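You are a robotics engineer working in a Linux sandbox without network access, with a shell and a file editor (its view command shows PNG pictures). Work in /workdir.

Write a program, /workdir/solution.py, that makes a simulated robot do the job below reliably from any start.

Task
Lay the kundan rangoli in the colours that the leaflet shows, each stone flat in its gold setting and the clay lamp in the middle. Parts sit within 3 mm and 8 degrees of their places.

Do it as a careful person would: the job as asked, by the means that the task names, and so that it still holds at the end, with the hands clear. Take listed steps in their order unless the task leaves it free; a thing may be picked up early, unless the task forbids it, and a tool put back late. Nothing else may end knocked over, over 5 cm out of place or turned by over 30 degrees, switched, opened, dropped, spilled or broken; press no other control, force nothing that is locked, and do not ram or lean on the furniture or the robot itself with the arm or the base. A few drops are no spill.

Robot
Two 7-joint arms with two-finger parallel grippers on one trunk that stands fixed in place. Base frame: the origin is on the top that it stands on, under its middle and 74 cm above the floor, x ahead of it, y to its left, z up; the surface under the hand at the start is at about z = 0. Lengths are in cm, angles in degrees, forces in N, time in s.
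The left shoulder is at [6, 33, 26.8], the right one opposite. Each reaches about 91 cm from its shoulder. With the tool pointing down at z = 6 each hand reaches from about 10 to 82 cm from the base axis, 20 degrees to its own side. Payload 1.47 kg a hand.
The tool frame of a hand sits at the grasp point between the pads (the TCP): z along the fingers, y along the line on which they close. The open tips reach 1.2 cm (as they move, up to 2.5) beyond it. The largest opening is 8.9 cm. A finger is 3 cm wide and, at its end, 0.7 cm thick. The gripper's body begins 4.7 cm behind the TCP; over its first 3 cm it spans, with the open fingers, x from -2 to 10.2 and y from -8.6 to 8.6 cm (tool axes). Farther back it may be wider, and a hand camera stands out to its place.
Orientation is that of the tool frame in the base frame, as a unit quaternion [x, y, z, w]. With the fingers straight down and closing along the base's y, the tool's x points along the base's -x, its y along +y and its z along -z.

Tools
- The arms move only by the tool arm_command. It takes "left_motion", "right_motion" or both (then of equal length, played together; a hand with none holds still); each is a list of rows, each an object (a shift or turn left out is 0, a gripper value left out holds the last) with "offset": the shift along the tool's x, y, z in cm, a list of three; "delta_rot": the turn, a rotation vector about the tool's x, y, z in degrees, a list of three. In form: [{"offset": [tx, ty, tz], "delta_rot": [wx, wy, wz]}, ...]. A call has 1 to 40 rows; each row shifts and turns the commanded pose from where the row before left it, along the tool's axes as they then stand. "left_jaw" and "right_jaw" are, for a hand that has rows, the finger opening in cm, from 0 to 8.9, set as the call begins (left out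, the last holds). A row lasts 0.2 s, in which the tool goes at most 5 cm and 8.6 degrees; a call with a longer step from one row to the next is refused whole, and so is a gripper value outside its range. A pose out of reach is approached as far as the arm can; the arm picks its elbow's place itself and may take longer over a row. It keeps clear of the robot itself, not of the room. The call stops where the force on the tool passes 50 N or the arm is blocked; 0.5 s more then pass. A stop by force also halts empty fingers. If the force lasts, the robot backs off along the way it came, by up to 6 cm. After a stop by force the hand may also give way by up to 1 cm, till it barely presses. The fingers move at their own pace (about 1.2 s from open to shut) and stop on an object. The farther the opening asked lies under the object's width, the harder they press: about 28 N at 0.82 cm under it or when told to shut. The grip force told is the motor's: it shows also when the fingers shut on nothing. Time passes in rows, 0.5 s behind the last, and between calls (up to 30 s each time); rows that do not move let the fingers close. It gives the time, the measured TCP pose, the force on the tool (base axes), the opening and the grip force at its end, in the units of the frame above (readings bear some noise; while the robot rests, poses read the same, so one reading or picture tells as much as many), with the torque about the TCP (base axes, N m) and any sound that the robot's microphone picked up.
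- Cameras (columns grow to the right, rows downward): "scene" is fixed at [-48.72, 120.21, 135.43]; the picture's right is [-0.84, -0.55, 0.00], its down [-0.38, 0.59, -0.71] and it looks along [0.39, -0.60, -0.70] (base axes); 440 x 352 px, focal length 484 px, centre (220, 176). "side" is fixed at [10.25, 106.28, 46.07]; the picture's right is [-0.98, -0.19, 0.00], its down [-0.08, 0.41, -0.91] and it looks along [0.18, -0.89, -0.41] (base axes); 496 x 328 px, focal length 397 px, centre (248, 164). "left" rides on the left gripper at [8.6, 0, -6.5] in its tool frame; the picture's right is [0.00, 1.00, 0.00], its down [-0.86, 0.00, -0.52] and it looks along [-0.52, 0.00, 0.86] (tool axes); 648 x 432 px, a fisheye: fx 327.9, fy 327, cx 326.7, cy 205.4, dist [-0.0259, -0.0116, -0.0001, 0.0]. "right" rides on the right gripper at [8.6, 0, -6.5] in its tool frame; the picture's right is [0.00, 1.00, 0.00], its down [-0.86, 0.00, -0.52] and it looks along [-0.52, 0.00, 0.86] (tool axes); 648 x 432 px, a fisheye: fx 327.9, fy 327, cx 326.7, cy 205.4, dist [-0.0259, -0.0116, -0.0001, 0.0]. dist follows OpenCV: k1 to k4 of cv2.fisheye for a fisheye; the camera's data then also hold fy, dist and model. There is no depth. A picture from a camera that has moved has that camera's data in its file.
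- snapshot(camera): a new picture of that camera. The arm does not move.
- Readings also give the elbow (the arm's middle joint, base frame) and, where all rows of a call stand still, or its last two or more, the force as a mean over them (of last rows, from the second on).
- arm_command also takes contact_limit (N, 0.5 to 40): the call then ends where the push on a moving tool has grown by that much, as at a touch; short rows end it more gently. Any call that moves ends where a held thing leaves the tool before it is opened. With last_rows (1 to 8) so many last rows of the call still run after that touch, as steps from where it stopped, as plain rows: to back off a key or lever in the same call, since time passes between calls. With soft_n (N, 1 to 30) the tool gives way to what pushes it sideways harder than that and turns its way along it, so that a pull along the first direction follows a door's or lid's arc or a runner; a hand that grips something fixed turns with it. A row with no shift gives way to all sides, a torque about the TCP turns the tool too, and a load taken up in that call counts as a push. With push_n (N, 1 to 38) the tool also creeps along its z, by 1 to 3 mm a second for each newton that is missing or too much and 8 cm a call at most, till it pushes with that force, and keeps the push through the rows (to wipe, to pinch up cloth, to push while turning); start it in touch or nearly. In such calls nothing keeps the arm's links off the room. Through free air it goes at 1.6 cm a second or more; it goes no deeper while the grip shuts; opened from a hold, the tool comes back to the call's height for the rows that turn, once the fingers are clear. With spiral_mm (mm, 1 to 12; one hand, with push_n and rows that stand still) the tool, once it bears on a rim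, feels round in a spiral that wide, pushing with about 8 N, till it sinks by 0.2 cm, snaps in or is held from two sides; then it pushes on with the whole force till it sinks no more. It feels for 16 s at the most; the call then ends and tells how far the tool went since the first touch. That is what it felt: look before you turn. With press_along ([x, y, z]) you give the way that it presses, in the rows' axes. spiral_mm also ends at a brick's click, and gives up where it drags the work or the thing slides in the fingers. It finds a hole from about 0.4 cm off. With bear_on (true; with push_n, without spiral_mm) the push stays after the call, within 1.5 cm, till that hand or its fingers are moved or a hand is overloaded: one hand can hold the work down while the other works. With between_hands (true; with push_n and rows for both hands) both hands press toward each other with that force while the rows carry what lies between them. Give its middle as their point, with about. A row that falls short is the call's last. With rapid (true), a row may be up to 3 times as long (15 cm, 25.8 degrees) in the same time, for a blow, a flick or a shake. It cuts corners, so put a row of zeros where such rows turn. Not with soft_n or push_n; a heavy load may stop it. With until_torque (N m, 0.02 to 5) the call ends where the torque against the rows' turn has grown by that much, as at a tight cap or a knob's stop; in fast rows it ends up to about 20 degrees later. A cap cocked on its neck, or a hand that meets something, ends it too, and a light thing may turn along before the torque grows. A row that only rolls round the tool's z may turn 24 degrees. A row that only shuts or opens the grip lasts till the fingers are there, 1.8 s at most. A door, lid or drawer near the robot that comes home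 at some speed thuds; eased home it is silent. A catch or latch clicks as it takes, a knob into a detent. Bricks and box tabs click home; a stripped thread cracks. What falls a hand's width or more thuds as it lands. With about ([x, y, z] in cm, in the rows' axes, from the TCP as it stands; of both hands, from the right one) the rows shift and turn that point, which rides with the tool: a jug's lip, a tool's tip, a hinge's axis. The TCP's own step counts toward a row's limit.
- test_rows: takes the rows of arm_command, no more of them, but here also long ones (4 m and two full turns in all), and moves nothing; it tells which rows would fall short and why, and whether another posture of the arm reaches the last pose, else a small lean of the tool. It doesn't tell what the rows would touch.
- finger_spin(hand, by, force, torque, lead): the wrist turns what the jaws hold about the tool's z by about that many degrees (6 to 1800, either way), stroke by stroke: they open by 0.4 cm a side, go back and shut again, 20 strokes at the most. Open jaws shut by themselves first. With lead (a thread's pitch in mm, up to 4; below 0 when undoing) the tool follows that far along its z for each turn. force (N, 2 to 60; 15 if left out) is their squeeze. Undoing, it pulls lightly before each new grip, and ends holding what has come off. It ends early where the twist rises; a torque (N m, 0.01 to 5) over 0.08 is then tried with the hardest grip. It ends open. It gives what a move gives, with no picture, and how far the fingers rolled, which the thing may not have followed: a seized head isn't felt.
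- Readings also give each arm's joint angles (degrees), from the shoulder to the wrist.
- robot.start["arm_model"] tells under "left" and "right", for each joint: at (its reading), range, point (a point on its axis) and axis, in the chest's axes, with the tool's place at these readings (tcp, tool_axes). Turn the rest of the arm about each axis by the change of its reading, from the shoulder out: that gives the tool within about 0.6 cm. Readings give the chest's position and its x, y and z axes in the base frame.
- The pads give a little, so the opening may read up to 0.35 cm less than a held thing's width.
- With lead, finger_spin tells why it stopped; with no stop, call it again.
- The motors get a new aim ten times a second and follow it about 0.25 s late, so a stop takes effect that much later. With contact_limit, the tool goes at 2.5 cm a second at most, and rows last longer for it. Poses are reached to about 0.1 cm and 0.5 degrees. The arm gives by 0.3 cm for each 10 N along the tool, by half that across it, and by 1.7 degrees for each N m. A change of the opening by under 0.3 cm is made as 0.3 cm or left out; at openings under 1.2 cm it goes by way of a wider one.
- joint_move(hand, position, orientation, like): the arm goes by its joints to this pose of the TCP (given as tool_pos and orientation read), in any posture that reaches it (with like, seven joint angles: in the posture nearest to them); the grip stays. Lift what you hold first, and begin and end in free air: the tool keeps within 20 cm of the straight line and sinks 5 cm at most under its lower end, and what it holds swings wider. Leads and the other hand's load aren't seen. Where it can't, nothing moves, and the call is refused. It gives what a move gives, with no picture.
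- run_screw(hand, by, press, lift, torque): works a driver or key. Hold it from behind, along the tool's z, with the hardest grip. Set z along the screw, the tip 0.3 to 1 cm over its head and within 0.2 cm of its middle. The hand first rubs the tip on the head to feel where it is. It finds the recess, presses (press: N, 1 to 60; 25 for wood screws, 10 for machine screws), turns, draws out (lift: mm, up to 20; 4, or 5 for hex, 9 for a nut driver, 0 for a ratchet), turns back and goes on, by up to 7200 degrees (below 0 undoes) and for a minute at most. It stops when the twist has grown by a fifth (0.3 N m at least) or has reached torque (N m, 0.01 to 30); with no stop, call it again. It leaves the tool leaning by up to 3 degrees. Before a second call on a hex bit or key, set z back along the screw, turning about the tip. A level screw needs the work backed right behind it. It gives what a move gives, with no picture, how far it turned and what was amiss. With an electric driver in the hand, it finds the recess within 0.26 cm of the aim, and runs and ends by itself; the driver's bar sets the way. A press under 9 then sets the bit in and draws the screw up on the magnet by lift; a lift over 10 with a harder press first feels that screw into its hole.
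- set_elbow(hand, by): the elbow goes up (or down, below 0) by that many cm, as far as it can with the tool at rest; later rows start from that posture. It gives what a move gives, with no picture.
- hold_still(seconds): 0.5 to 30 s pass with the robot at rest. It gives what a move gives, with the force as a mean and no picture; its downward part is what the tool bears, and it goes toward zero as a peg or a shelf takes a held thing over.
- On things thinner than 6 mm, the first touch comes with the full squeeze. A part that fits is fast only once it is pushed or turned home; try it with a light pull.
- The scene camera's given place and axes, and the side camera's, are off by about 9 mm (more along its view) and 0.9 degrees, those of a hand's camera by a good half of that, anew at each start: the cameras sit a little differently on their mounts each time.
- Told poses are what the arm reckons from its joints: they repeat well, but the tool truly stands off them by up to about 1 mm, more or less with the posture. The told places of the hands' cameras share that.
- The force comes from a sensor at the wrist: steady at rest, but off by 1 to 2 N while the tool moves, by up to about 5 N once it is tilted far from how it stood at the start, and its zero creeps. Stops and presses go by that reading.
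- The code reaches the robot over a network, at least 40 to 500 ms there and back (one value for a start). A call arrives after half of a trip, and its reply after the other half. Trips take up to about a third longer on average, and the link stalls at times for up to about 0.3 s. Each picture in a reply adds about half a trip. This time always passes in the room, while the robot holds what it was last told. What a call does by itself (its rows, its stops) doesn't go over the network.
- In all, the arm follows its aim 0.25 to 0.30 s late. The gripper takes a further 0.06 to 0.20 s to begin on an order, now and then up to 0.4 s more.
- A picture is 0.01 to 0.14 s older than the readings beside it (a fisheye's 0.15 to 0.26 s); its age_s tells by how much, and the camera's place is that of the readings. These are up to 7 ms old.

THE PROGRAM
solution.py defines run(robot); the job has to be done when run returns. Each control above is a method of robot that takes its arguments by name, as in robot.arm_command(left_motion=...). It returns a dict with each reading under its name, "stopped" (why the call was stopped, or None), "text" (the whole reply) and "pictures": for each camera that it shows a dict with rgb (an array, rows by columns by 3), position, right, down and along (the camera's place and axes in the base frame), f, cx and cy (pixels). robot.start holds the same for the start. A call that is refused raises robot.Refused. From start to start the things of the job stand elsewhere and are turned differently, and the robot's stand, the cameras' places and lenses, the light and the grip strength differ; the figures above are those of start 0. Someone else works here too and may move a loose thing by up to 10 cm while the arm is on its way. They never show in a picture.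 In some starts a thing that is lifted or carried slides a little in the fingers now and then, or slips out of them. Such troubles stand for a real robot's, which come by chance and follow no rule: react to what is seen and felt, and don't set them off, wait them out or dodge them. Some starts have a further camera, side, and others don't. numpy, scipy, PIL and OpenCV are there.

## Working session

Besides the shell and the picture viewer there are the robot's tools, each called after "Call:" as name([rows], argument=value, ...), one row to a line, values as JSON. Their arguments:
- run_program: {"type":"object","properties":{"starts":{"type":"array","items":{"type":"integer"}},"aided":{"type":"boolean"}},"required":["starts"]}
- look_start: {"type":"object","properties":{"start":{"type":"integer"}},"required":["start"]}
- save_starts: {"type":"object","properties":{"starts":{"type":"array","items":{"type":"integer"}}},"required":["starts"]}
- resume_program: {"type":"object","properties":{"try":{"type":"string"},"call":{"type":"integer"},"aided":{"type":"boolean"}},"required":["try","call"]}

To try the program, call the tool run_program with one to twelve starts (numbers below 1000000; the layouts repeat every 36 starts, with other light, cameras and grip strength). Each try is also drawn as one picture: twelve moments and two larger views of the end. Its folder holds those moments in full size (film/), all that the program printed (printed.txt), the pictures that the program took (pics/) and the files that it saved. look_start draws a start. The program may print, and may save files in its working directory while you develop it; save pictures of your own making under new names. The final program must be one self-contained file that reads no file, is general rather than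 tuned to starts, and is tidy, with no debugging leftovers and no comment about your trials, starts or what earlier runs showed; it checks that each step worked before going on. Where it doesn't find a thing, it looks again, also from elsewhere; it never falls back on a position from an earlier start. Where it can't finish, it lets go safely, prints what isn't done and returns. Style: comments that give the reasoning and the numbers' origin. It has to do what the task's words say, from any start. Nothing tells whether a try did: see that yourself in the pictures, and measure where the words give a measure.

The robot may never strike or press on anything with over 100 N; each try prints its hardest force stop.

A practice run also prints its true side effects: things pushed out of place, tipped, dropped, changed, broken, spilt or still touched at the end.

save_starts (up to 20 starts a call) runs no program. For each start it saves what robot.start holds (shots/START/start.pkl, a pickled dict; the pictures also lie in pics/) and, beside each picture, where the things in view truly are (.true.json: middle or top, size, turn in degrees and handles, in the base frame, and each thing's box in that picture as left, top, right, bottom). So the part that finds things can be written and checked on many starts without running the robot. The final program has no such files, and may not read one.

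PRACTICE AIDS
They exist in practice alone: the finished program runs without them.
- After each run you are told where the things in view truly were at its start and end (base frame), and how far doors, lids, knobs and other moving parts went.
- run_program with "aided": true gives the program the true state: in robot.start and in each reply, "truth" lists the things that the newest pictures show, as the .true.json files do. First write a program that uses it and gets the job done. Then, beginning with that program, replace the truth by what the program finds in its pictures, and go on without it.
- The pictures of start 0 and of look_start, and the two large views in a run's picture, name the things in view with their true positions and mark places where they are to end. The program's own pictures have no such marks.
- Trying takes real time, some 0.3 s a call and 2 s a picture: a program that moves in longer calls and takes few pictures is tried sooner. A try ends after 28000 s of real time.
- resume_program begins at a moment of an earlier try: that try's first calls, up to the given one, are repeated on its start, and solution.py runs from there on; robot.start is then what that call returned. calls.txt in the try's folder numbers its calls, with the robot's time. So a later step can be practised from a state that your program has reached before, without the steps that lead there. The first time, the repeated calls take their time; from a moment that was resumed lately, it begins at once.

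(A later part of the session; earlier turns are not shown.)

```bash
cd /workdir; cat dev/hooks.py; cat dev/dv.py; cat dev/grasp_diag.py; cat dev/plan_all.py
```

```text
# ================= development hooks (never in the final file) =================
import pickle as _pk, traceback as _tb, functools as _ft
np.set_printoptions(suppress=True, precision=2, linewidth=200)
_S = dict(n=0, clock=0.0, truth=None, t0=time.time(), job=None, log=[], sb=0)
_F = open('log.txt', 'w')
_LIMIT = 900
class _Abort(BaseException): pass
def _p(*a): print('[%4d %4.0f]' % (_S['n'], _S['clock']), *[str(x).replace('\n', ' ') for x in a], flush=True, file=_F)
def _pp(sh, T): return '%s tilt %.1f yaw %.1f' % (centre_of(sh, T), tilt_of(T), np.degrees(np.arctan2(T[1, 0], T[0, 0])))
class _R:
    def __init__(s, r): s.r = r; s.start = r.start; s.Refused = r.Refused
    def __getattr__(s, k):
        f = getattr(s.r, k)
        def g(**kw):
            _S['n'] += 1
            if _S['n'] > _LIMIT: raise _Abort()
            q0 = _S['job'].arms.joints(kw['hand']) if k == 'joint_move' else None
            try: rep = f(**kw)
            except s.Refused as e:
                _p('    REFUSED', k, str(e)[:50], q0, np.array(kw.get('like', [])).round()); raise
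            _S['clock'] = rep.get('clock', _S['clock'])
            if rep.get('truth'): _S['truth'] = rep['truth']
            txt = rep.get('text', '')
            if k in ('arm_command', 'joint_move'):
                h = kw.get('hand') or ('left' if 'left_motion' in kw else 'right')
                extra = [l[:90] for l in txt.splitlines() if any(w in l.lower() for w in ('leant', 'sound', 'thud', 'heard', 'short'))]
                dev = ''
                if k == 'joint_move':
                    q = np.array(rep[h + '_joint angles']); d = np.abs(q - kw['like']).max()
                    dev = 'OFF %.0f %s %s %s' % (d, q0.round(), np.round(kw['like']), q.round()) if d > 10 else ''
                    _S['log'].append(('move', _S['n'], h, q0, np.array(kw['like']), q))
                if rep['stopped'] or extra or dev or kw.get('contact_limit') or (h + '_jaw') in kw:
                    _p('   ', k, h, 'at', np.array(rep[h + '_tool_pos']), 'w', rep[h + '_grip_width'], 'F', rep[h + '_wrist_force'], 'STOP:' + str(rep['stopped'])[8:70] if rep['stopped'] else '', extra or '', dev)
            return rep
        return g
def _truth(place):
    t = _S['truth']
    if not t: return ''
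    t = t['things'] if isinstance(t, dict) else t
    if not t: return ''
    e = min(t, key=lambda e: np.linalg.norm(np.array(e.get('centre', [99] * 3)) - place))
    d = place - np.array(e.get('centre', [99] * 3))
    return 'TRUE d=%s yaw %s tilt %s' % (d, e.get('yaw'), e.get('tilt')) if np.linalg.norm(d) < 2 else ''
def _wrap(owner, name, before=None, after=None):
    f = getattr(owner, name) if owner else globals()[name]
    @_ft.wraps(f)
    def g(*a, **k):
        if before: before(*a, **k)
        c = time.process_time(); r = f(*a, **k)
        if after: after(r, time.process_time() - c, *a, **k)
        return r
    setattr(owner, name, g) if owner else globals().__setitem__(name, g)
def _look(r, dt, s, hand):
    r.n = _S['n']; r.hand = hand; _S['view'] = r
    _S['log'].append(('view', r.n, hand, r.tool, s.lens[hand].fix.copy(), s.lens[hand].grey.copy(), s.opening(hand)))
    if _S.get('goal') is not None:
        d = _S['goal'][:3, :3].T @ (r.tool[:3, 3] - _S['goal'][:3, 3])
        _p('  touch', r.n, 'height %.2f' % (r.tool[2, 3] - _S['goal'][2, 3]), 'xy', d[:2], 'turn', Rotation.from_matrix(_S['goal'][:3, :3].T @ r.tool[:3, :3]).as_rotvec(degrees=True))
_wrap(Arms, 'look', after=_look)
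_wrap(Job, 'lower', before=lambda s, v, g: _S.update(goal=g), after=lambda *a: _S.update(goal=None))
_wrap(Job, 'calibrate_hand', after=lambda r, dt, s, h: _p('calibrated', h, s.arms.lens[h].fix, s.arms.lens[h].grey, 'plate', s.room.plate[:3, 3], 'yaw %.2f' % np.degrees(np.arctan2(s.room.plate[1, 0], s.room.plate[0, 0]))))
_wrap(Job, 'prepare', after=lambda r, dt, s: (_S.update(ready=1), _p('room', np.array(s.room.mat), '%.1f %.1f' % (s.room.right_wall, s.room.front_wall), s.room.leaflet_foot, ''.join(x.tint[0] for x in s.settings)), _p('  parts', len(s.parts), ''.join(sorted(x.tint[0] for x in s.parts))), [_p('  part', x.tint, x.place, x.sightings, '%.0f' % x.seen_from) for x in s.parts]))
_wrap(Job, 'handle', before=lambda s, p, t: _p('== handle', p, p.place, 'setbacks', p.setbacks, 'seen', p.sightings, t))
_wrap(None, 'lying_pose', after=lambda r, dt, vs, tint, near, room, props: (_S['log'].append(('lying', _S['n'], [v.n for v in vs], tint, near, r)), _p('  lying', tint, [v.n for v in vs], None if r[0] is None else _pp(SHAPE_OF[tint], r[0]), 'face', r[1], 'score %.2f' % r[2], 'props %d' % len(props), 'cpu %.1f' % dt, '' if r[0] is None else _truth(centre_of(SHAPE_OF[tint], r[0])))))
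_wrap(Job, 'plan_grasp', after=lambda r, dt, s, p, t: _p('  grasp NONE') if r is None else _p('  grasp', r[0], 'straight' if r[3] else 'ASIDE', 'tool', r[1].tool[:3, 3], 'tilt %.0f' % (180 - tilt_of(r[1].tool)), 'open %.1f' % r[1].opening, 'cost %.0f' % r[1].cost, 'q', r[2].round(), 'cpu %.1f' % dt))
def _fit(r, dt, *a, **k): _S['fit'] = r
_wrap(None, 'fit_outline', after=_fit)
_wrap(Job, 'refit', after=lambda r, dt, s, p, vs: _p('  refit', vs[-1].n, _pp(p.shape, p.pose), 'score %.2f' % _S['fit'][1], _truth(p.place)))
def _held(r, dt, v, tint, held, spread):
    sh = SHAPE_OF[tint]
    _S['log'].append(('held', v.n, tint, held, r[0], r[1]))
    _p('  held', v.n, 'd', r[0][:3], 'pitch %.1f' % r[0][4], 'score %.2f' % r[1], _truth(centre_of(sh, v.tool @ held)))
_wrap(None, 'slide_in_hand', after=_held)
def _seated(r, dt, s, part, v):
    T, sc = _S['fit']; seat = _S['plate'] @ inverse(s.room.plate) @ part.pose
    _S['log'].append(('seat', v.n, part.tint, seat, T, sc))
    _p('  seated' if r else '  DOUBT', v.n, part, part.setting.direction, 'off', T[:3, 3] - seat[:3, 3], 'turn %.1f' % angle_of(inverse(seat) @ T), 'score %.2f' % sc, _truth(part.place))
_wrap(Job, 'looks_seated', after=_seated)
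_wrap(Job, 'check_seat', before=lambda s, p: _p('  check seat', p))
_wrap(Job, 'inspect', before=lambda s: _p('== inspect'))
_wrap(Job, 'find_plate_again', before=lambda s: _p('== find plate again'))
_wrap(Part, '__init__', after=lambda r, dt, s, *a: _S.get('ready') and _p('  new part', s, s.place, '%.0f' % s.seen_from))
_wrap(Job, 'gone', after=lambda r, dt, s, p, v: r and _p('  gone', p, p.place))
def _plate(r, dt, v, plate, *a, **k):
    if _S.get('pv') != v.n: _p('  plate', v.n, None if r is None else r[:3, 3] - plate[:3, 3])
    _S.update(plate=r, pv=v.n)
_wrap(None, 'plate_in_view', after=_plate)
_wrap(Job, 'put_aside', before=lambda s: _p('  put aside'))
_wrap(Job, 'set_down', before=lambda s, g: _p('  set down', _pp(s.held.shape, g @ s.gripped), 'tool', g[:3, 3], 'tilt %.0f' % (180 - tilt_of(g))))
_wrap(Job, 'push', before=lambda s, p: _p('  PUSH', p, p.place), after=lambda r, dt, s, p: _p('  pushed', r, p.place, 'cpu %.1f' % dt))
_wrap(Job, 'search', before=lambda s, t, a: _p('  search', t))
_wrap(Setback, '__init__', before=lambda s, *a: (_S.update(goal=None, sb=_S['sb'] + 1), _p('  !! SETBACK', *a, '(fit %.2f)' % _S.get('fit', (0, 0))[1])))
_wrap(Job, '__init__', after=lambda r, dt, s, robot: _S.update(job=s))
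_run = run
def run(robot):
    import builtins
    globals()['print'] = lambda *a, **k: None if a[:1] == ('Setback:',) else builtins.print(*a, **k)
    try: _run(_R(robot))
    except BaseException: _tb.print_exc(file=__import__('sys').stdout, limit=-4); _tb.print_exc(file=_F)
    j = _S['job']
    _p('END', 'laid', len(j.laid()), 'loose', [(p.tint, p.place) for p in j.parts if not p.setting])
    print('laid', len(j.laid()), 'setbacks', _S['sb'], 'calls', _S['n'], 'real %.0f' % (time.time() - _S['t0']))
    _pk.dump(dict(log=_S['log'], plate=j.room.plate, room=vars(j.room)), open('log.pkl', 'wb'))
from lib import *
import pickle,sys
np.set_printoptions(suppress=True,precision=2,linewidth=170)
def grid(ims,cols):
    H=max(i.shape[0] for i in ims);W=max(i.shape[1] for i in ims); M=np.zeros(((len(ims)+cols-1)//cols*H,cols*W,3),np.uint8)
    for k,i in enumerate(ims): M[k//cols*H:k//cols*H+i.shape[0],k%cols*W:k%cols*W+i.shape[1]]=i
    return M
def save(name,rgb): cv2.imwrite('/workdir/tmp/'+name,rgb[...,::-1])
def show(v,tint,pose,out=260,edges=True,text="",floor=-9):
    sh=SHAPE_OF[tint]; c=v.project(centre_of(sh,pose)); h=(sh.radius+.8)*328/np.linalg.norm(centre_of(sh,pose)-v.eye); k=out/(2*h)
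    g=np.linspace(-h,h,out); uv=np.stack(np.meshgrid(g,g),-1)+c
    im=cv2.remap(v.picture['rgb'],uv.astype(np.float32),None,cv2.INTER_CUBIC); im=(255*(im/255.)**.75).astype(np.uint8)
    p,px,n=outline_of(v,sh,pose,floor)
    if len(p):
        o,cl=edge_offsets(v,tint,px,n,2.5)
        for a,b,w in zip(px,px+n*o[:,None],cl):
            cv2.circle(im,tuple(((a-c+h)*k*16).astype(int)),12,(0,255,255),-1,cv2.LINE_AA,4)
            if edges and w>.2: cv2.circle(im,tuple(((b-c+h)*k*16).astype(int)),8,(255,0,255),-1,cv2.LINE_AA,4)
    cv2.putText(im,text,(3,14),0,.45,(255,255,255))
    return im
def old():
    d=pickle.load(open('/workdir/runs/005_start0/data.pkl','rb')); p=np.load('/workdir/tmp/p_005_start0.npy'); L={h:Lens() for h in HANDS}
    L['left'].fix=p[6:16]; L['right'].fix=p[16:26]; L['left'].grey=np.array([1.2,.99,.81]); L['right'].grey=np.array([1.2,.99,.81]); V=[]
    for e in d['log']:
        if e['cam'] in L: v=View(e['rep']['pictures'][e['cam']],L[e['cam']]); v.tag=e['tag']; v.hand=e['cam']; V.append(v)
    return V,L
def pp(sh,T): return '%s tilt %.1f yaw %.1f'%(centre_of(sh,T),tilt_of(T),np.degrees(np.arctan2(T[1,0],T[0,0])))
import json,glob
class Run:
    def __init__(s,name):
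        s.dir=glob.glob('/workdir/runs/%s*'%name)[0]; d=pickle.load(open(s.dir+'/log.pkl','rb')); s.log=d['log']; s.plate=d['plate']
        s.room=Room(s.plate); vars(s.room).update(d['room']); s.views={e[1]:e for e in s.log if e[0]=='view'}
        s.lens={}; fs=sorted((f[:-4] for f in glob.glob(s.dir+'/pics/*.png') if '/000_' not in f),key=lambda f:int(f.split('/')[-1].split('_')[0])); s.files=dict(zip(sorted(s.views)[::-1],fs[::-1]))
        for e in s.views.values(): L=Lens(); L.fix=e[4]; L.grey=e[5]; s.lens[e[2]]=L
    def view(s,n):
        _,n,hand,tool,fix,grey,op=s.views[n][:7]
        p=json.load(open(s.files[n]+'.json')); p['rgb']=cv2.imread(s.files[n]+'.png')[...,::-1].copy()
        v=View(p,s.lens[hand]); v.tool=tool; v.n=n; v.hand=hand; v.opening=op; return v
    def held(s,n): return [e for e in s.log if e[0]=='held' and e[1]==n]
from plan_all import *
def diag(xy,tint,c,yaw,face=0):
    j=job_for(np.array(xy)); p=Part(tint,np.array(c),0); p.lies_at(on_face(p.shape,face,yaw,p.place,j.room),face); j.parts.append(p); a=j.arms
    G=grasps_of(p,j.room,[],False); print(len(G),'grasps')
    rows=[]
    for op in set(g.opening for g in G):
        gs=[g for g in G if g.opening==op]; T=np.array([g.tool for g in gs])
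        for hand in HANDS:
            space=a.space(hand,op); ch=space.way_down(T)
            P,r=carry(ch,space.gripper[:,:3]),space.gripper[:,3]
            col=(to_columns(P)-r-1.8).min((-1,-2)); feet=to_feet(ch,op).min(-1)-.3; oh=space.of_hand(ch).min(-1)
            for k in np.argsort(-oh)[:12]:
                q,ix=postures(hand,ch[k:k+1,2],8); f=np.minimum(space.of_arm(q)+0*oh[k],joint_slack(q)-5).max() if len(q) else -99
                rows.append((min(oh[k],f),hand,op,col[k],feet[k],f,180-tilt_of(T[k]),T[k,:3,3],T[k,:3,0],T[k,:3,1],gs[k].cost))
    for r in sorted(rows,key=lambda r:-r[0])[:8]: print('%.2f %s open %.1f col %.2f feet %.2f arm %.2f tilt %.0f'%r[:7],*r[7:10],'%.0f'%r[10])
if __name__=='__main__':
    diag((34.5,-3),'pink',(7.47,24.72,1),58.3)
from dv import *
import json,time
L=pickle.load(open('/workdir/tmp/layouts.pkl','rb'))
SH={'drop':('red','green'),'diam':('orange','blue'),'octa':('pink','yellow')}
class Fake:
    Refused=RuntimeError
    def __init__(s):
        s.start={}
        for h in HANDS:
            q=np.append(PARKED,0); T=tool_pose(h,q); s.start.update({h+'_joint angles':q,h+'_tool_pos':T[:3,3],h+'_orientation':Rotation.from_matrix(T[:3,:3]).as_quat(),h+'_grip_width':4.})
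def plate_of(s):
    st=pickle.load(open(f'/workdir/shots/{s}/start.pkl','rb'))
    for h in HANDS:
        P=find_plate(View(st['pictures'][h],Lens()))
        if P is not None: return P[:2,3]
def job_for(xy):
    j=Job(Fake()); j.arms.room=Room(frame(p=[*xy,PLATE_TOP])); j.arms.parked=set(HANDS)
    for k,(shape,r,D) in enumerate(STEPS):
        tints=[t for t in SHAPE_OF if SHAPE_OF[t] is shape]
        j.settings+=[Setting(shape,r,d,tints[i%len(tints)]) for i,d in enumerate(D)]
    return j
def on_face(sh,face,yaw,c,room):
    n=sh.faces[face]; R=turn('z',yaw)@np.vstack([facing(-n),-n]) if face else turn('z',yaw)
    T=frame(R,c-R@sh.middle); T[2,3]+=room.level_at(c)-carry(T,sh.corners)[:,2].min(); return T
if __name__=='__main__':
  for s in map(int,sys.argv[1:]):
    xy=pickle.load(open('/workdir/tmp/plates.pkl','rb'))[s]; j=job_for(xy); out=[]
    for i,t in enumerate(L[s]):
        tint=SH[t['name'][:4]][i%2]; p=Part(tint,np.array(t['centre'],float),0); face=0 if t['tilt']<60 else 1 if t['tilt']>150 else 2
        p.lies_at(on_face(p.shape,face,t['yaw'],p.place,j.room),face); p.tilt=t['tilt']; j.parts.append(p)
    t0=time.time()
    for p in list(j.parts):
        if 5<p.tilt<60: j.parts.remove(p); continue
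        views=0
        for h in j.hands_for(p.place):
            eyes=np.vstack([eyes_round(p.place,10.5,15.5),eyes_round(p.place,12,21)])
            for k in range(2):
                b=j.arms.vantage(h,p.place,eyes)
                if b is None: break
                e=carry(tool_pose(h,b[2]),CAMERA_AT[None])[0]; eyes=eyes[unit(eyes-p.place)@unit(e-p.place)<np.cos(np.radians(42))]; views+=1
            if views>=2: break
        r=j.plan_grasp(p,True)
        if views<2 or r is None or not r[3] or r[1].cost>45:
            out.append('%s%s t%d v%d %s'%(p.shape.name[:3],p.place[:2].round(),p.tilt,views,r and '%s %s c%.0f tilt%.0f'%(r[0][0],'S' if r[3] else 'aside',r[1].cost,180-tilt_of(r[1].tool))))
        j.parts.remove(p)
    print(s,xy,'%.0fs'%(time.time()-t0),'; '.join(out),flush=True)
```

```bash
cd /workdir && cat src/p5_plate.py; ls runs | tail -30; cat dev/ed.py dev/sb.sh build.sh
```

```text
# ---------------------------------------------------------------------------------------------
# The plate. Its two rings of red dots are the measuring marks: they calibrate the cameras, and
# they show where a setting is in the very picture that shows the part over it.
# ---------------------------------------------------------------------------------------------
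DOTS = np.pad(np.vstack([regular(72, 13.96), regular(24, 3.118)]), ((0, 0), (0, 1)))
# The leaflet's steps: shape, radius of its middle on the plate, and the directions of its settings.
STEPS = ((LAMP, 0.0, [0]), (DROP, 6.95, range(30, 360, 60)),
         (DIAMOND, 10.72, range(0, 360, 60)), (OCTAGON, 12.32, range(30, 360, 60)))


def red_dots(view, plate, half):
    """Centres of small red spots within half (cm) of the plate's middle, in its frame."""
    scale = 12 if half < 20 else 8  # px per cm of the view from above
    steps = np.arange(-half, half, 1 / scale)
    grid = np.stack(np.meshgrid(steps, steps, [0.0]), -1)[:, :, 0]
    pixels = view.project(carry(plate, grid))
    r, g, b = np.moveaxis(np.log(cv2.GaussianBlur(view.sample(pixels), (0, 0), 0.8) + 6), -1, 0)
    disc = cv2.getStructuringElement(cv2.MORPH_ELLIPSE, (scale + 1, scale + 1))
    red = cv2.morphologyEx(r - g, cv2.MORPH_TOPHAT, disc)
    peak = cv2.dilate(red, np.ones((scale // 2 + 1,) * 2))
    weight = np.maximum(red - 0.5 * peak, 0) * (peak > 0.14)
    count, labels, boxes, _ = cv2.connectedComponentsWithStats((weight > 0).astype(np.uint8))

    def mean(values):
        return np.bincount(labels.ravel(), (weight * values).ravel()) / (np.bincount(labels.ravel(), weight.ravel()) + 1e-9)
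    small = (boxes[:, 2:4].max(1) < 0.8 * scale) & (boxes[:, 4] > 3)
    keep = small & (mean(g - b) < 0.6 * mean(r - g) + 0.1) & (mean(view.holds(pixels, 8)) > 0.999) & (mean(r) > 3.7)
    return np.stack([mean(grid[..., 0]), mean(grid[..., 1]), np.zeros(count)], 1)[keep]


def most_voted(points, cell):
    """The place (x, y) where the most points lie, and how densely."""
    edges = [np.arange(low - 2 * cell, high + 3 * cell, cell) for low, high in zip(points.min(0), points.max(0))]
    votes = cv2.GaussianBlur(np.histogram2d(points[:, 0], points[:, 1], edges[:2])[0], (0, 0), 1.2)
    i, j = np.unravel_index(votes.argmax(), votes.shape)
    return np.array([edges[0][i], edges[1][j]]) + cell / 2, votes.max()


def find_plate(view):
    """The plate's rough pose from a view that shows most of it, else None."""
    ahead = frame(p=view.on_level(view.centre, PLATE_TOP))
    spots = carry(ahead, red_dots(view, ahead, 36))[:, :2]
    if len(spots) < 30:
        return None
    # An uncalibrated camera may be 2 cm off along its view, which scales the ring of dots.
    (middle, _), radius = max(((most_voted((spots[:, None] + regular(240, r)).reshape(-1, 2), 0.2), r)
                               for r in np.arange(12.8, 15.3, 0.15)), key=lambda entry: entry[0][1])
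    spokes = (spots - middle) @ [1, 1j]
    spokes = spokes[np.abs(np.abs(spokes) - radius) < 0.4]
    if len(spokes) < 30:
        return None
    # The painted petals point at the diamonds' settings. The dots, 5 degrees apart, refine that.
    ring = np.array([np.pad(regular(120, r), ((0, 0), (0, 1))) for r in (5.0, 5.5, 6.0)])
    saturation = hue_and_saturation(view.sample(view.project(ring + [*middle, PLATE_TOP])))[1].mean(0)
    petals = np.angle(saturation @ np.exp(6j * np.radians(3 * np.arange(120))), deg=True) / 6
    fine = np.angle((np.exp(72j * np.angle(spokes))).sum(), deg=True) / 72
    return frame(turn("z", petals + wrap(fine - petals, 5)), view.eye + ([*middle, PLATE_TOP] - view.eye) * 13.96 / radius)


def matched_dots(view, plate, search):
    """The plate's dots that a view shows and their pixels; the plate may be off by search (cm)."""
    spots = red_dots(view, plate, PLATE_RADIUS + search)
    shifts = (spots[:, None] - DOTS).reshape(-1, 3)
    shifts = shifts[np.linalg.norm(shifts, axis=1) < search]
    if len(shifts) == 0:
        return DOTS[:0], np.zeros((0, 2))
    distances = np.linalg.norm(spots[:, None, :2] - most_voted(shifts, 0.08)[0] - DOTS[:, :2], axis=-1)
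    near = distances.min(0) < 0.35
    return DOTS[near], view.project(carry(plate, spots[distances.argmin(0)[near]]))


DOT_NOISE = 0.25  # px


def plate_in_view(view, plate, search=0.6):
    """The plate's pose as this one view has it, or None if too few dots fit."""
    dots, pixels = matched_dots(view, plate, search)
    if len(dots) < 10:
        return None

    def pose(x):
        return view.pose @ twist(x) @ inverse(view.pose) @ plate

    def residuals(x):
        return (view.project(carry(pose(x), dots)) - pixels).ravel() / DOT_NOISE, x / ([search / 3] * 3 + [0.15] * 3)
    x = solve(residuals, solve(residuals, np.zeros(6), 2), 4, soft=2)
    return pose(x) if (np.abs(residuals(x)[0]).reshape(-1, 2).max(1) < 4).sum() >= 10 else None


def calibrate(views, plate):
    """Fits the views' lens and the plate's pose to the dots; returns that pose, or None.

    plate is its pose in the first view. The views have to differ much in their turn: that tells
    the mount's errors from the plate's."""
    lens = views[0].lens
    lens_spread = np.array([0.7] * 3 + [0.6] * 3 + [0.01, 3, 3, 0.01])
    arm_spread = np.tile([0.05] * 3 + [0.08] * 3, len(views))
    x = np.zeros(14 + 6 * len(views))

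    def arrange(x):
        for view, nudge in zip(views, x[14:].reshape(-1, 6)):
            view.correct(x[4:14], twist(nudge))
        return shifted(plate @ frame(turn("z", x[3])), x[:3])

    def residuals(x):
        pose = arrange(x)
        misses = [view.project(carry(pose, dots)) - pixels for view, (dots, pixels) in zip(views, matches)]
        return np.vstack(misses).ravel() / DOT_NOISE, np.concatenate(
            [[(pose[2, 3] - PLATE_TOP) / 0.02], x[4:14] / lens_spread, x[14:] / arm_spread])
    for used, search, soft in ((views[:1], 0.6, None), (views, 2.5, 12), (views, 2.5, 4), (views, 0.6, 2)):
        x[14:] = 0
        pose = arrange(x)
        matches = [matched_dots(view, pose, search) for view in used]
        x = solve(residuals, x, 4, soft)
    misses = np.abs(residuals(x)[0])
    if len(misses) < 300 or np.median(misses) > 2:
        return None
    lens.fix, x[14:] = x[4:14], 0
    return arrange(x)


def mat_colour(view, plate):
    """The colour of the mat beside the plate, scaled to a mean of 1."""
    P = plate[:3, 3] * [1, 1, 0] + [[(x, y, MAT_TOP) for x in range(-12, 13)] for y in (-24, -21, -18, 18, 21, 24)]
    pixels = view.project(P)
    colours = (view.sample(pixels) * view.lens.grey)[view.holds(pixels)]
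    colours = colours[colours.mean(1) > np.median(colours.mean(1)) / 2]
    return np.median(colours / colours.mean(1, keepdims=True), 0)


def wood_edge(views, axis, expected, span, z, wood_side):
    """Where the wooden top is cut off along an axis, within 8 cm of where that is expected.
    wood_side is 1 if the wood lies beyond the edge, else -1. Returns None if no edge shows."""
    offsets = np.arange(-9, 9, 0.1)
    across, along = np.meshgrid(expected + offsets, np.linspace(*span, 30))
    P = np.stack([across, along, np.full_like(across, z)] if axis == 0 else [along, across, np.full_like(across, z)], -1)
    evidence = np.zeros(len(offsets))
    for view in views:
        pixels = view.project(P)
        colours = view.sample(pixels) + 6
        warmth = np.clip(np.log(colours[..., 0] / colours[..., 2]), -0.05, 0.2)
        step = cv2.filter2D(warmth, -1, wood_side * np.sign(np.arange(-8, 9.0))[None] / 8)
        good = view.holds(pixels) & (colours.mean(-1) > 40) & (np.linalg.norm(P - view.eye, axis=-1) < 70)
        evidence += (step * cv2.erode(good.astype(np.uint8), np.ones((1, 17)))).sum(0)
    return expected + offsets[evidence.argmax()] if evidence.max() > 0.6 else None


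def measure_room(views, room):
    """Moves the mat's edges and the walls to where the views show them."""
    x0, x1, y0, y1 = room.mat
    for k, (expected, span) in enumerate(zip(room.mat, [(y0, y1)] * 2 + [(x0, x1)] * 2)):
        # Only from over the mat is its edge seen without its side.
        over = [view for view in views if (view.eye[k // 2] - expected) * (-1) ** k > 0]
        edge = wood_edge(over, k // 2, expected, span, MAT_TOP, -(-1) ** k)
        room.mat[k] = expected if edge is None else edge
    right = wood_edge(views, 1, room.right_wall, (x0, room.front_wall), 0, 1)
    front = wood_edge(views, 0, room.front_wall, (room.right_wall, y0 - 8), 0, -1)  # clear of the leaflet
    room.right_wall = room.right_wall if right is None else right
    room.front_wall = room.front_wall if front is None else front


# The leaflet's picture FROM ABOVE: its middle (to the right, up the sheet) and its radius.
PLAN_AT, PLAN_RADIUS = (12.5, 7.07), 5.15


def on_leaflet(foot, xy):
    """Where points of the plate (x away from the robot, y to its left) are in that picture."""
    right, up = PLAN_AT[0] - xy[..., 1], PLAN_AT[1] + xy[..., 0]
    return np.stack([foot[..., 0] + up * np.cos(LEAFLET_SLOPE), foot[..., 1] - right,
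                     up * np.sin(LEAFLET_SLOPE) + 0 * foot[..., 0]], -1)


def read_leaflet(view, foot):
    """The leaflet's true foot, and {(shape, direction): tint} for the stones; None if unclear."""
    def brightness(feet, radius):
        return np.log(view.sample(view.project(on_leaflet(feet[:, None], regular(40, radius)))).mean(-1) + 6)
    # The picture is a dark disc on white paper.
    for reach, cell in ((6.0, 0.25), (0.3, 0.05)):
        feet = foot + np.mgrid[-reach:reach:cell, -reach:reach:cell].reshape(2, -1).T
        contrast = brightness(feet, PLAN_RADIUS + 0.15) - brightness(feet, PLAN_RADIUS - 0.15)
        foot = feet[np.clip(contrast, -0.4, 0.4).mean(1).argmax()]
    tints = {}
    for shape, radius, directions in STEPS[1:]:
        for direction in directions:
            spot = (radius * turn("z", direction)[:2, 0] + regular(8, 0.5)) * PLAN_RADIUS / PLATE_RADIUS
            colours = view.sample(view.project(on_leaflet(foot, spot[None])))
            hue, saturation = hue_and_saturation(np.median(colours, 1, keepdims=True))
            offs = {tint: abs(wrap(hue.item() - np.mean(TINTS[tint][:2])))
                    for tint in SHAPE_OF if SHAPE_OF[tint] is shape}
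            tint = min(offs, key=offs.get)
            if offs[tint] > 35 or saturation.item() < 0.15:
                return None
            tints[shape, direction] = tint
    return foot, tints
018_start4
019_start11
019_start12
019_start18
019_start23
019_start28
019_start33
019_start5
019_start9
020_start11
020_start13
020_start16
020_start21
020_start31
020_start34
020_start6
020_start8
021_start16
021_start21
021_start8
022_start31
022_start8
023_start37
023_start38
023_start46
023_start50
023_start51
023_start53
023_start55
023_start56
def sub(f,a,b,n=1):
    f='/workdir/src/'+f; s=open(f).read(); assert s.count(a)>=1,(f,a); assert n==0 or s.count(a)==n,(f,a,s.count(a)); open(f,'w').write(s.replace(a,b))
def cut(f,a,b,new):
    f='/workdir/src/'+f; s=open(f).read(); i=s.index(a); j=s.index(b,i) if b else len(s); open(f,'w').write(s[:i]+new+s[j:])
#!/bin/bash
for d in /workdir/runs/$1_*; do echo "--- ${d##*_}: $(tail -1 $d/printed.txt)"; grep -h "SETBACK\|REFUSED\|check seat\|search\|out of reach\|NONE\|thud\|Error" $d/log.txt | sed 's/!! SETBACK//; s/(fit.*//; s/  */ /g' | cut -c1-${2:-110}; done
#!/bin/bash
cd /workdir; cat src/p*.py > dev/lib.py
[ "$1" = sol ] && cp dev/lib.py solution.py
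[ "$1" = dbg ] && cat dev/lib.py dev/hooks.py > solution.py
true
```

```bash
cd /workdir && tail -60 runs/017_start29/solution.py; cd dev && python grasp_diag.py; cat probe_push.py
```

```text
        for _ in range(3):
            for shape, _, _ in STEPS:
                self.do_step(shape)
            if self.attempt(self.inspect) and not self.unfilled():
                return

    def finish(self):
        """Whatever is still held is set down where it is, and both arms are parked."""
        arms = self.arms
        if self.held:
            tool = arms.tool(self.hand)
            self.set_down(shifted(tool, -carry(tool @ self.gripped, self.held.shape.corners)[:, 2].min() * UP))
        for hand in (self.hand, other_than(self.hand)):
            arms.park(hand)


def run(robot):
    job = Job(robot)
    for stage in (job.work, job.finish):
        try:
            stage()
        except Setback as setback:
            print("Not done:", setback)
    for setting in job.unfilled():
        print(f"Not done: the {setting.tint} {setting.shape.name} at {setting.direction} degrees")

def run(robot):
    import pickle, re
    arms = Arms(robot); out = []
    arms.room = Room(frame(p=[34.5, -3, PLATE_TOP]))
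    arms.line("left", pointing_down([28, arms.tool("left")[1, 3], 34], 0, 15))
    col = np.array([6, 33.0, 0]); t0 = time.time()
    def row(A, B):
        D = inverse(A) @ B
        return {"offset": D[:3, 3].tolist(), "delta_rot": Rotation.from_matrix(D[:3, :3]).as_rotvec(degrees=True).tolist()}
    for a, opening in [(x, 4.4) for x in (-110, -90, -60, -45, -30, -15, 0, 15, 30, 45, 60, 90, 120)] + [(30, 2.0), (30, 8.9), (0, 8.9)]:
      for inboard in (0, 1):
        d = turn('z', a)[:, 0]
        T = pointing_down(col + 20 * d + [0, 0, 14], a + (0 if inboard else 180), 32 if inboard else -16)
        space = arms.space('left', opening)
        G = T.copy(); G[:3, 3] = col + 15 * d + [0, 0, 4]
        best = arms.posture_for('left', np.array([[T, G]]), np.zeros(1), space)
        if not best: print(a, inboard, 'none'); continue
        try:
            arms.travel('left', best[2])
            if abs(arms.opening('left') - opening) > 0.3: arms.command('left', [STILL] * 8, opening)
        except Setback as s:
            print(s); continue
        T = arms.tool('left'); q = arms.joints('left')
        if inboard: cases = [(p, y, 0, z) for p in (32, 56) for y in (0, 40, -40) for z in (3, 8)]
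        else: cases = [(p, y, 0, z) for p in (-40, -28, -16) for y in (0, 35, -35) for z in (3, 7)] + [(-40, 0, 0, 12), (0, 90, 0, 3), (0, -90, 0, 3), (0, 90, 24, 3), (0, -90, -24, 3), (0, 90, -24, 3), (0, -90, 24, 3)]
        for pitch, y, roll, z in cases:
            A = pointing_down(col + 19.5 * d + [0, 0, z], a + y + (0 if inboard else 180), pitch) @ frame(turn('x', roll))
            step = (A[:3, :3].T @ (-d * 0.33)).tolist()
            rows = [row(T, A)] + [{"offset": step}] * 39
            try: text = robot.test_rows(left_motion=rows)['text']
            except robot.Refused as e: print(e); continue
            m = re.search(r'\(row (\d+): ([^;]*); short by ([\d.]+) cm', text)
            out.append(dict(a=a, opening=opening, inboard=inboard, pitch=pitch, y=y, roll=roll, z=z, T=T, q=q, A=A, text=text, m=m and m.groups()))
    pickle.dump(out, open('selfc2.pkl', 'wb')); print(len(out), time.time() - t0)
259 grasps
-0.63 right open 3.9 col 0.61 feet 0.30 arm -0.63 tilt 24 [ 8.49 23.64  3.46] [-0.16 -0.99  0.  ] [-0.9   0.15  0.41] 123
-0.64 left open 3.6 col -0.55 feet -0.50 arm -0.64 tilt 40 [ 7.35 23.98  3.11] [-0.12 -0.76 -0.64] [-0.99  0.16  0.  ] 31
-0.88 left open 3.8 col -0.47 feet -0.64 arm -0.88 tilt 34 [ 7.93 23.98  3.52] [-0.24 -0.82 -0.52] [-0.97  0.16  0.21] 77
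-0.89 left open 3.6 col -0.34 feet -0.89 arm -0.72 tilt 56 [ 8.26 23.62  2.82] [-0.33  0.45  0.83] [0.81 0.58 0.  ] 34
-1.02 left open 3.6 col -0.34 feet -0.35 arm -1.02 tilt 48 [ 7.3  23.67  2.99] [0.11 0.66 0.74] [ 0.99 -0.16  0.  ] 32
-1.04 right open 3.6 col 0.25 feet 0.31 arm -1.04 tilt 32 [ 7.24 23.31  3.1 ] [-0.14 -0.84 -0.53] [-0.99  0.16  0.  ] 59
-1.08 left open 3.6 col 0.25 feet 0.31 arm -1.08 tilt 32 [ 7.24 23.31  3.1 ] [-0.14 -0.84 -0.53] [-0.99  0.16  0.  ] 59
-1.14 left open 3.6 col 0.01 feet -0.41 arm -1.14 tilt 32 [ 8.3  23.56  3.1 ] [ 0.5  -0.69 -0.53] [-0.81 -0.58  0.  ] 59

def _work(s):
    s.prepare()
    near = sorted(s.parts, key=lambda p: np.linalg.norm(np.abs(p.place[:2]) - [6, 33]))[:3]
    for p in near:
        def step():
            s.examine(p); a = p.place.copy(); f = p.face
            ok = s.push(p); b = p.place.copy()
            s.examine(p)
            print(p, a, f, ok, 'expected', b[:2], 'found', p.place, p.face, 'grasp', bool(s.plan_grasp(p, True)))
        if not s.attempt(step): print(p, 'setback')
    s.settings = []
Job.work = _work
```

```bash
cd /workdir && grep -n "pink\|PUSH\|pushed\|NONE" runs/023_start56/log.txt | head -50 | cut -c1-190
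```

```text
11:[  44   93]   part pink [23.59 19.81  1.9 ] 5 33
12:[  44   93]   part pink [ 7.24 24.88  1.  ] 4 36
21:[  44   93]   part pink [ 20.78 -48.18   1.  ] 4 33
424:[ 462  918] == handle pink octagon [23.59 19.87  1.9 ] setbacks 0 seen 20 True
425:[ 466  926]   lying pink [464, 466] [23.57 19.85  1.92] tilt 0.0 yaw -88.3 face 0 score 0.88 props 0 cpu 0.2 TRUE d=[-0.03  0.05  0.02] yaw 48.0 tilt 0
440:[ 479  954]   seated 479 pink octagon 90 off [-0.01 -0.02  0.  ] turn 2.0 score 0.91 TRUE d=[0.06 0.02 0.06] yaw 180.0 tilt 0
460:[ 498  989] == handle pink octagon [ 7.44 25.06  1.  ] setbacks 0 seen 7 True
461:[ 502 1000]   lying pink [500, 502] [ 7.47 24.72  1.  ] tilt 0.0 yaw 58.3 face 0 score 0.79 props 0 cpu 0.2 
462:[ 502 1000]   grasp NONE
463:[ 502 1000]   PUSH pink octagon [ 7.47 24.72  1.  ]
468:[ 508 1027]   pushed True [12.28 25.99  0.95] cpu 5.0
469:[ 508 1027] == handle pink octagon [12.28 25.99  0.95] setbacks 1 seen 9 True
470:[ 513 1037]   lying pink [511, 513] [11.06 26.78  1.02] tilt 0.0 yaw 14.7 face 0 score 0.83 props 0 cpu 0.2 
471:[ 513 1037]   grasp NONE
472:[ 513 1037]   PUSH pink octagon [11.06 26.78  1.02]
477:[ 519 1067]   pushed True [15.43 29.33  1.02] cpu 4.9
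512:[ 556 1140] == handle pink octagon [ 20.65 -47.91   1.  ] setbacks 0 seen 14 True
513:[ 560 1149]   lying pink [558, 560] [ 20.72 -48.15   1.04] tilt 0.0 yaw -50.7 face 0 score 0.81 props 0 cpu 0.2 TRUE d=[0.02 0.05 0.04] yaw 129.0 tilt 0
528:[ 573 1178]   seated 573 pink octagon 330 off [-0.02  0.04 -0.  ] turn 0.4 score 0.88 TRUE d=[-0.02 -0.09  0.06] yaw -30.0 tilt 0
529:[ 573 1178] == handle pink octagon [15.43 29.33  1.02] setbacks 2 seen 11 True
530:[ 578 1195]   lying pink [576, 578] [12.87 29.17  1.01] tilt 0.0 yaw -9.1 face 0 score 0.78 props 0 cpu 0.3 
531:[ 578 1195]   grasp NONE
532:[ 578 1195]   PUSH pink octagon [12.87 29.17  1.01]
533:[ 578 1195]   pushed False [12.87 29.17  1.01] cpu 5.2
534:[ 578 1195]   !! SETBACK no free grasp on the pink octagon (fit 0.45)
535:[ 578 1195] == handle pink octagon [12.87 29.17  1.01] setbacks 4 seen 13 True
536:[ 582 1212]   lying pink [580, 582] [12.88 29.16  1.06] tilt 0.0 yaw -8.0 face 0 score 0.58 props 0 cpu 0.2 
537:[ 582 1212]   grasp NONE
538:[ 582 1212]   PUSH pink octagon [12.88 29.16  1.06]
539:[ 582 1212]   pushed False [12.88 29.16  1.06] cpu 5.2
540:[ 582 1212]   !! SETBACK no free grasp on the pink octagon (fit 0.37)
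541:[ 582 1212] == handle pink octagon [12.88 29.16  1.06] setbacks 6 seen 15 True
542:[ 586 1230]   lying pink [584, 586] [12.88 29.19  0.99] tilt 0.0 yaw 33.6 face 0 score 0.69 props 0 cpu 0.2 
543:[ 586 1230]   grasp NONE
544:[ 586 1230]   PUSH pink octagon [12.88 29.19  0.99]
545:[ 586 1230]   pushed False [12.88 29.19  0.99] cpu 4.9
546:[ 586 1230]   !! SETBACK no free grasp on the pink octagon (fit 0.34)
562:[ 588 1246]   seated 588 pink octagon 90 off [ 0.02 -0.03 -0.  ] turn 0.7 score 0.85 TRUE d=[0.06 0.02 0.06] yaw 180.0 tilt 0
566:[ 588 1246]   seated 588 pink octagon 330 off [-0.01  0.06 -0.  ] turn 2.6 score 0.93 TRUE d=[-0.02 -0.09  0.06] yaw -30.0 tilt 0
584:[ 592 1259]   seated 592 pink octagon 90 off [-0.02 -0.08  0.  ] turn 1.0 score 0.90 TRUE d=[0.06 0.02 0.06] yaw 180.0 tilt 0
588:[ 592 1259]   seated 592 pink octagon 330 off [-0.01  0.05 -0.  ] turn 0.7 score 0.92 TRUE d=[-0.02 -0.09  0.06] yaw -30.0 tilt 0
607:[ 596 1272]   seated 596 pink octagon 90 off [-0.01 -0.08 -0.  ] turn 0.5 score 0.90 TRUE d=[0.06 0.02 0.06] yaw 180.0 tilt 0
611:[ 596 1272]   seated 596 pink octagon 330 off [ 0.    0.05 -0.  ] turn 1.0 score 0.93 TRUE d=[-0.02 -0.09  0.06] yaw -30.0 tilt 0
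614:[ 599 1281] END laid 18 loose [('pink', array([12.88, 29.19,  0.99]))]
```

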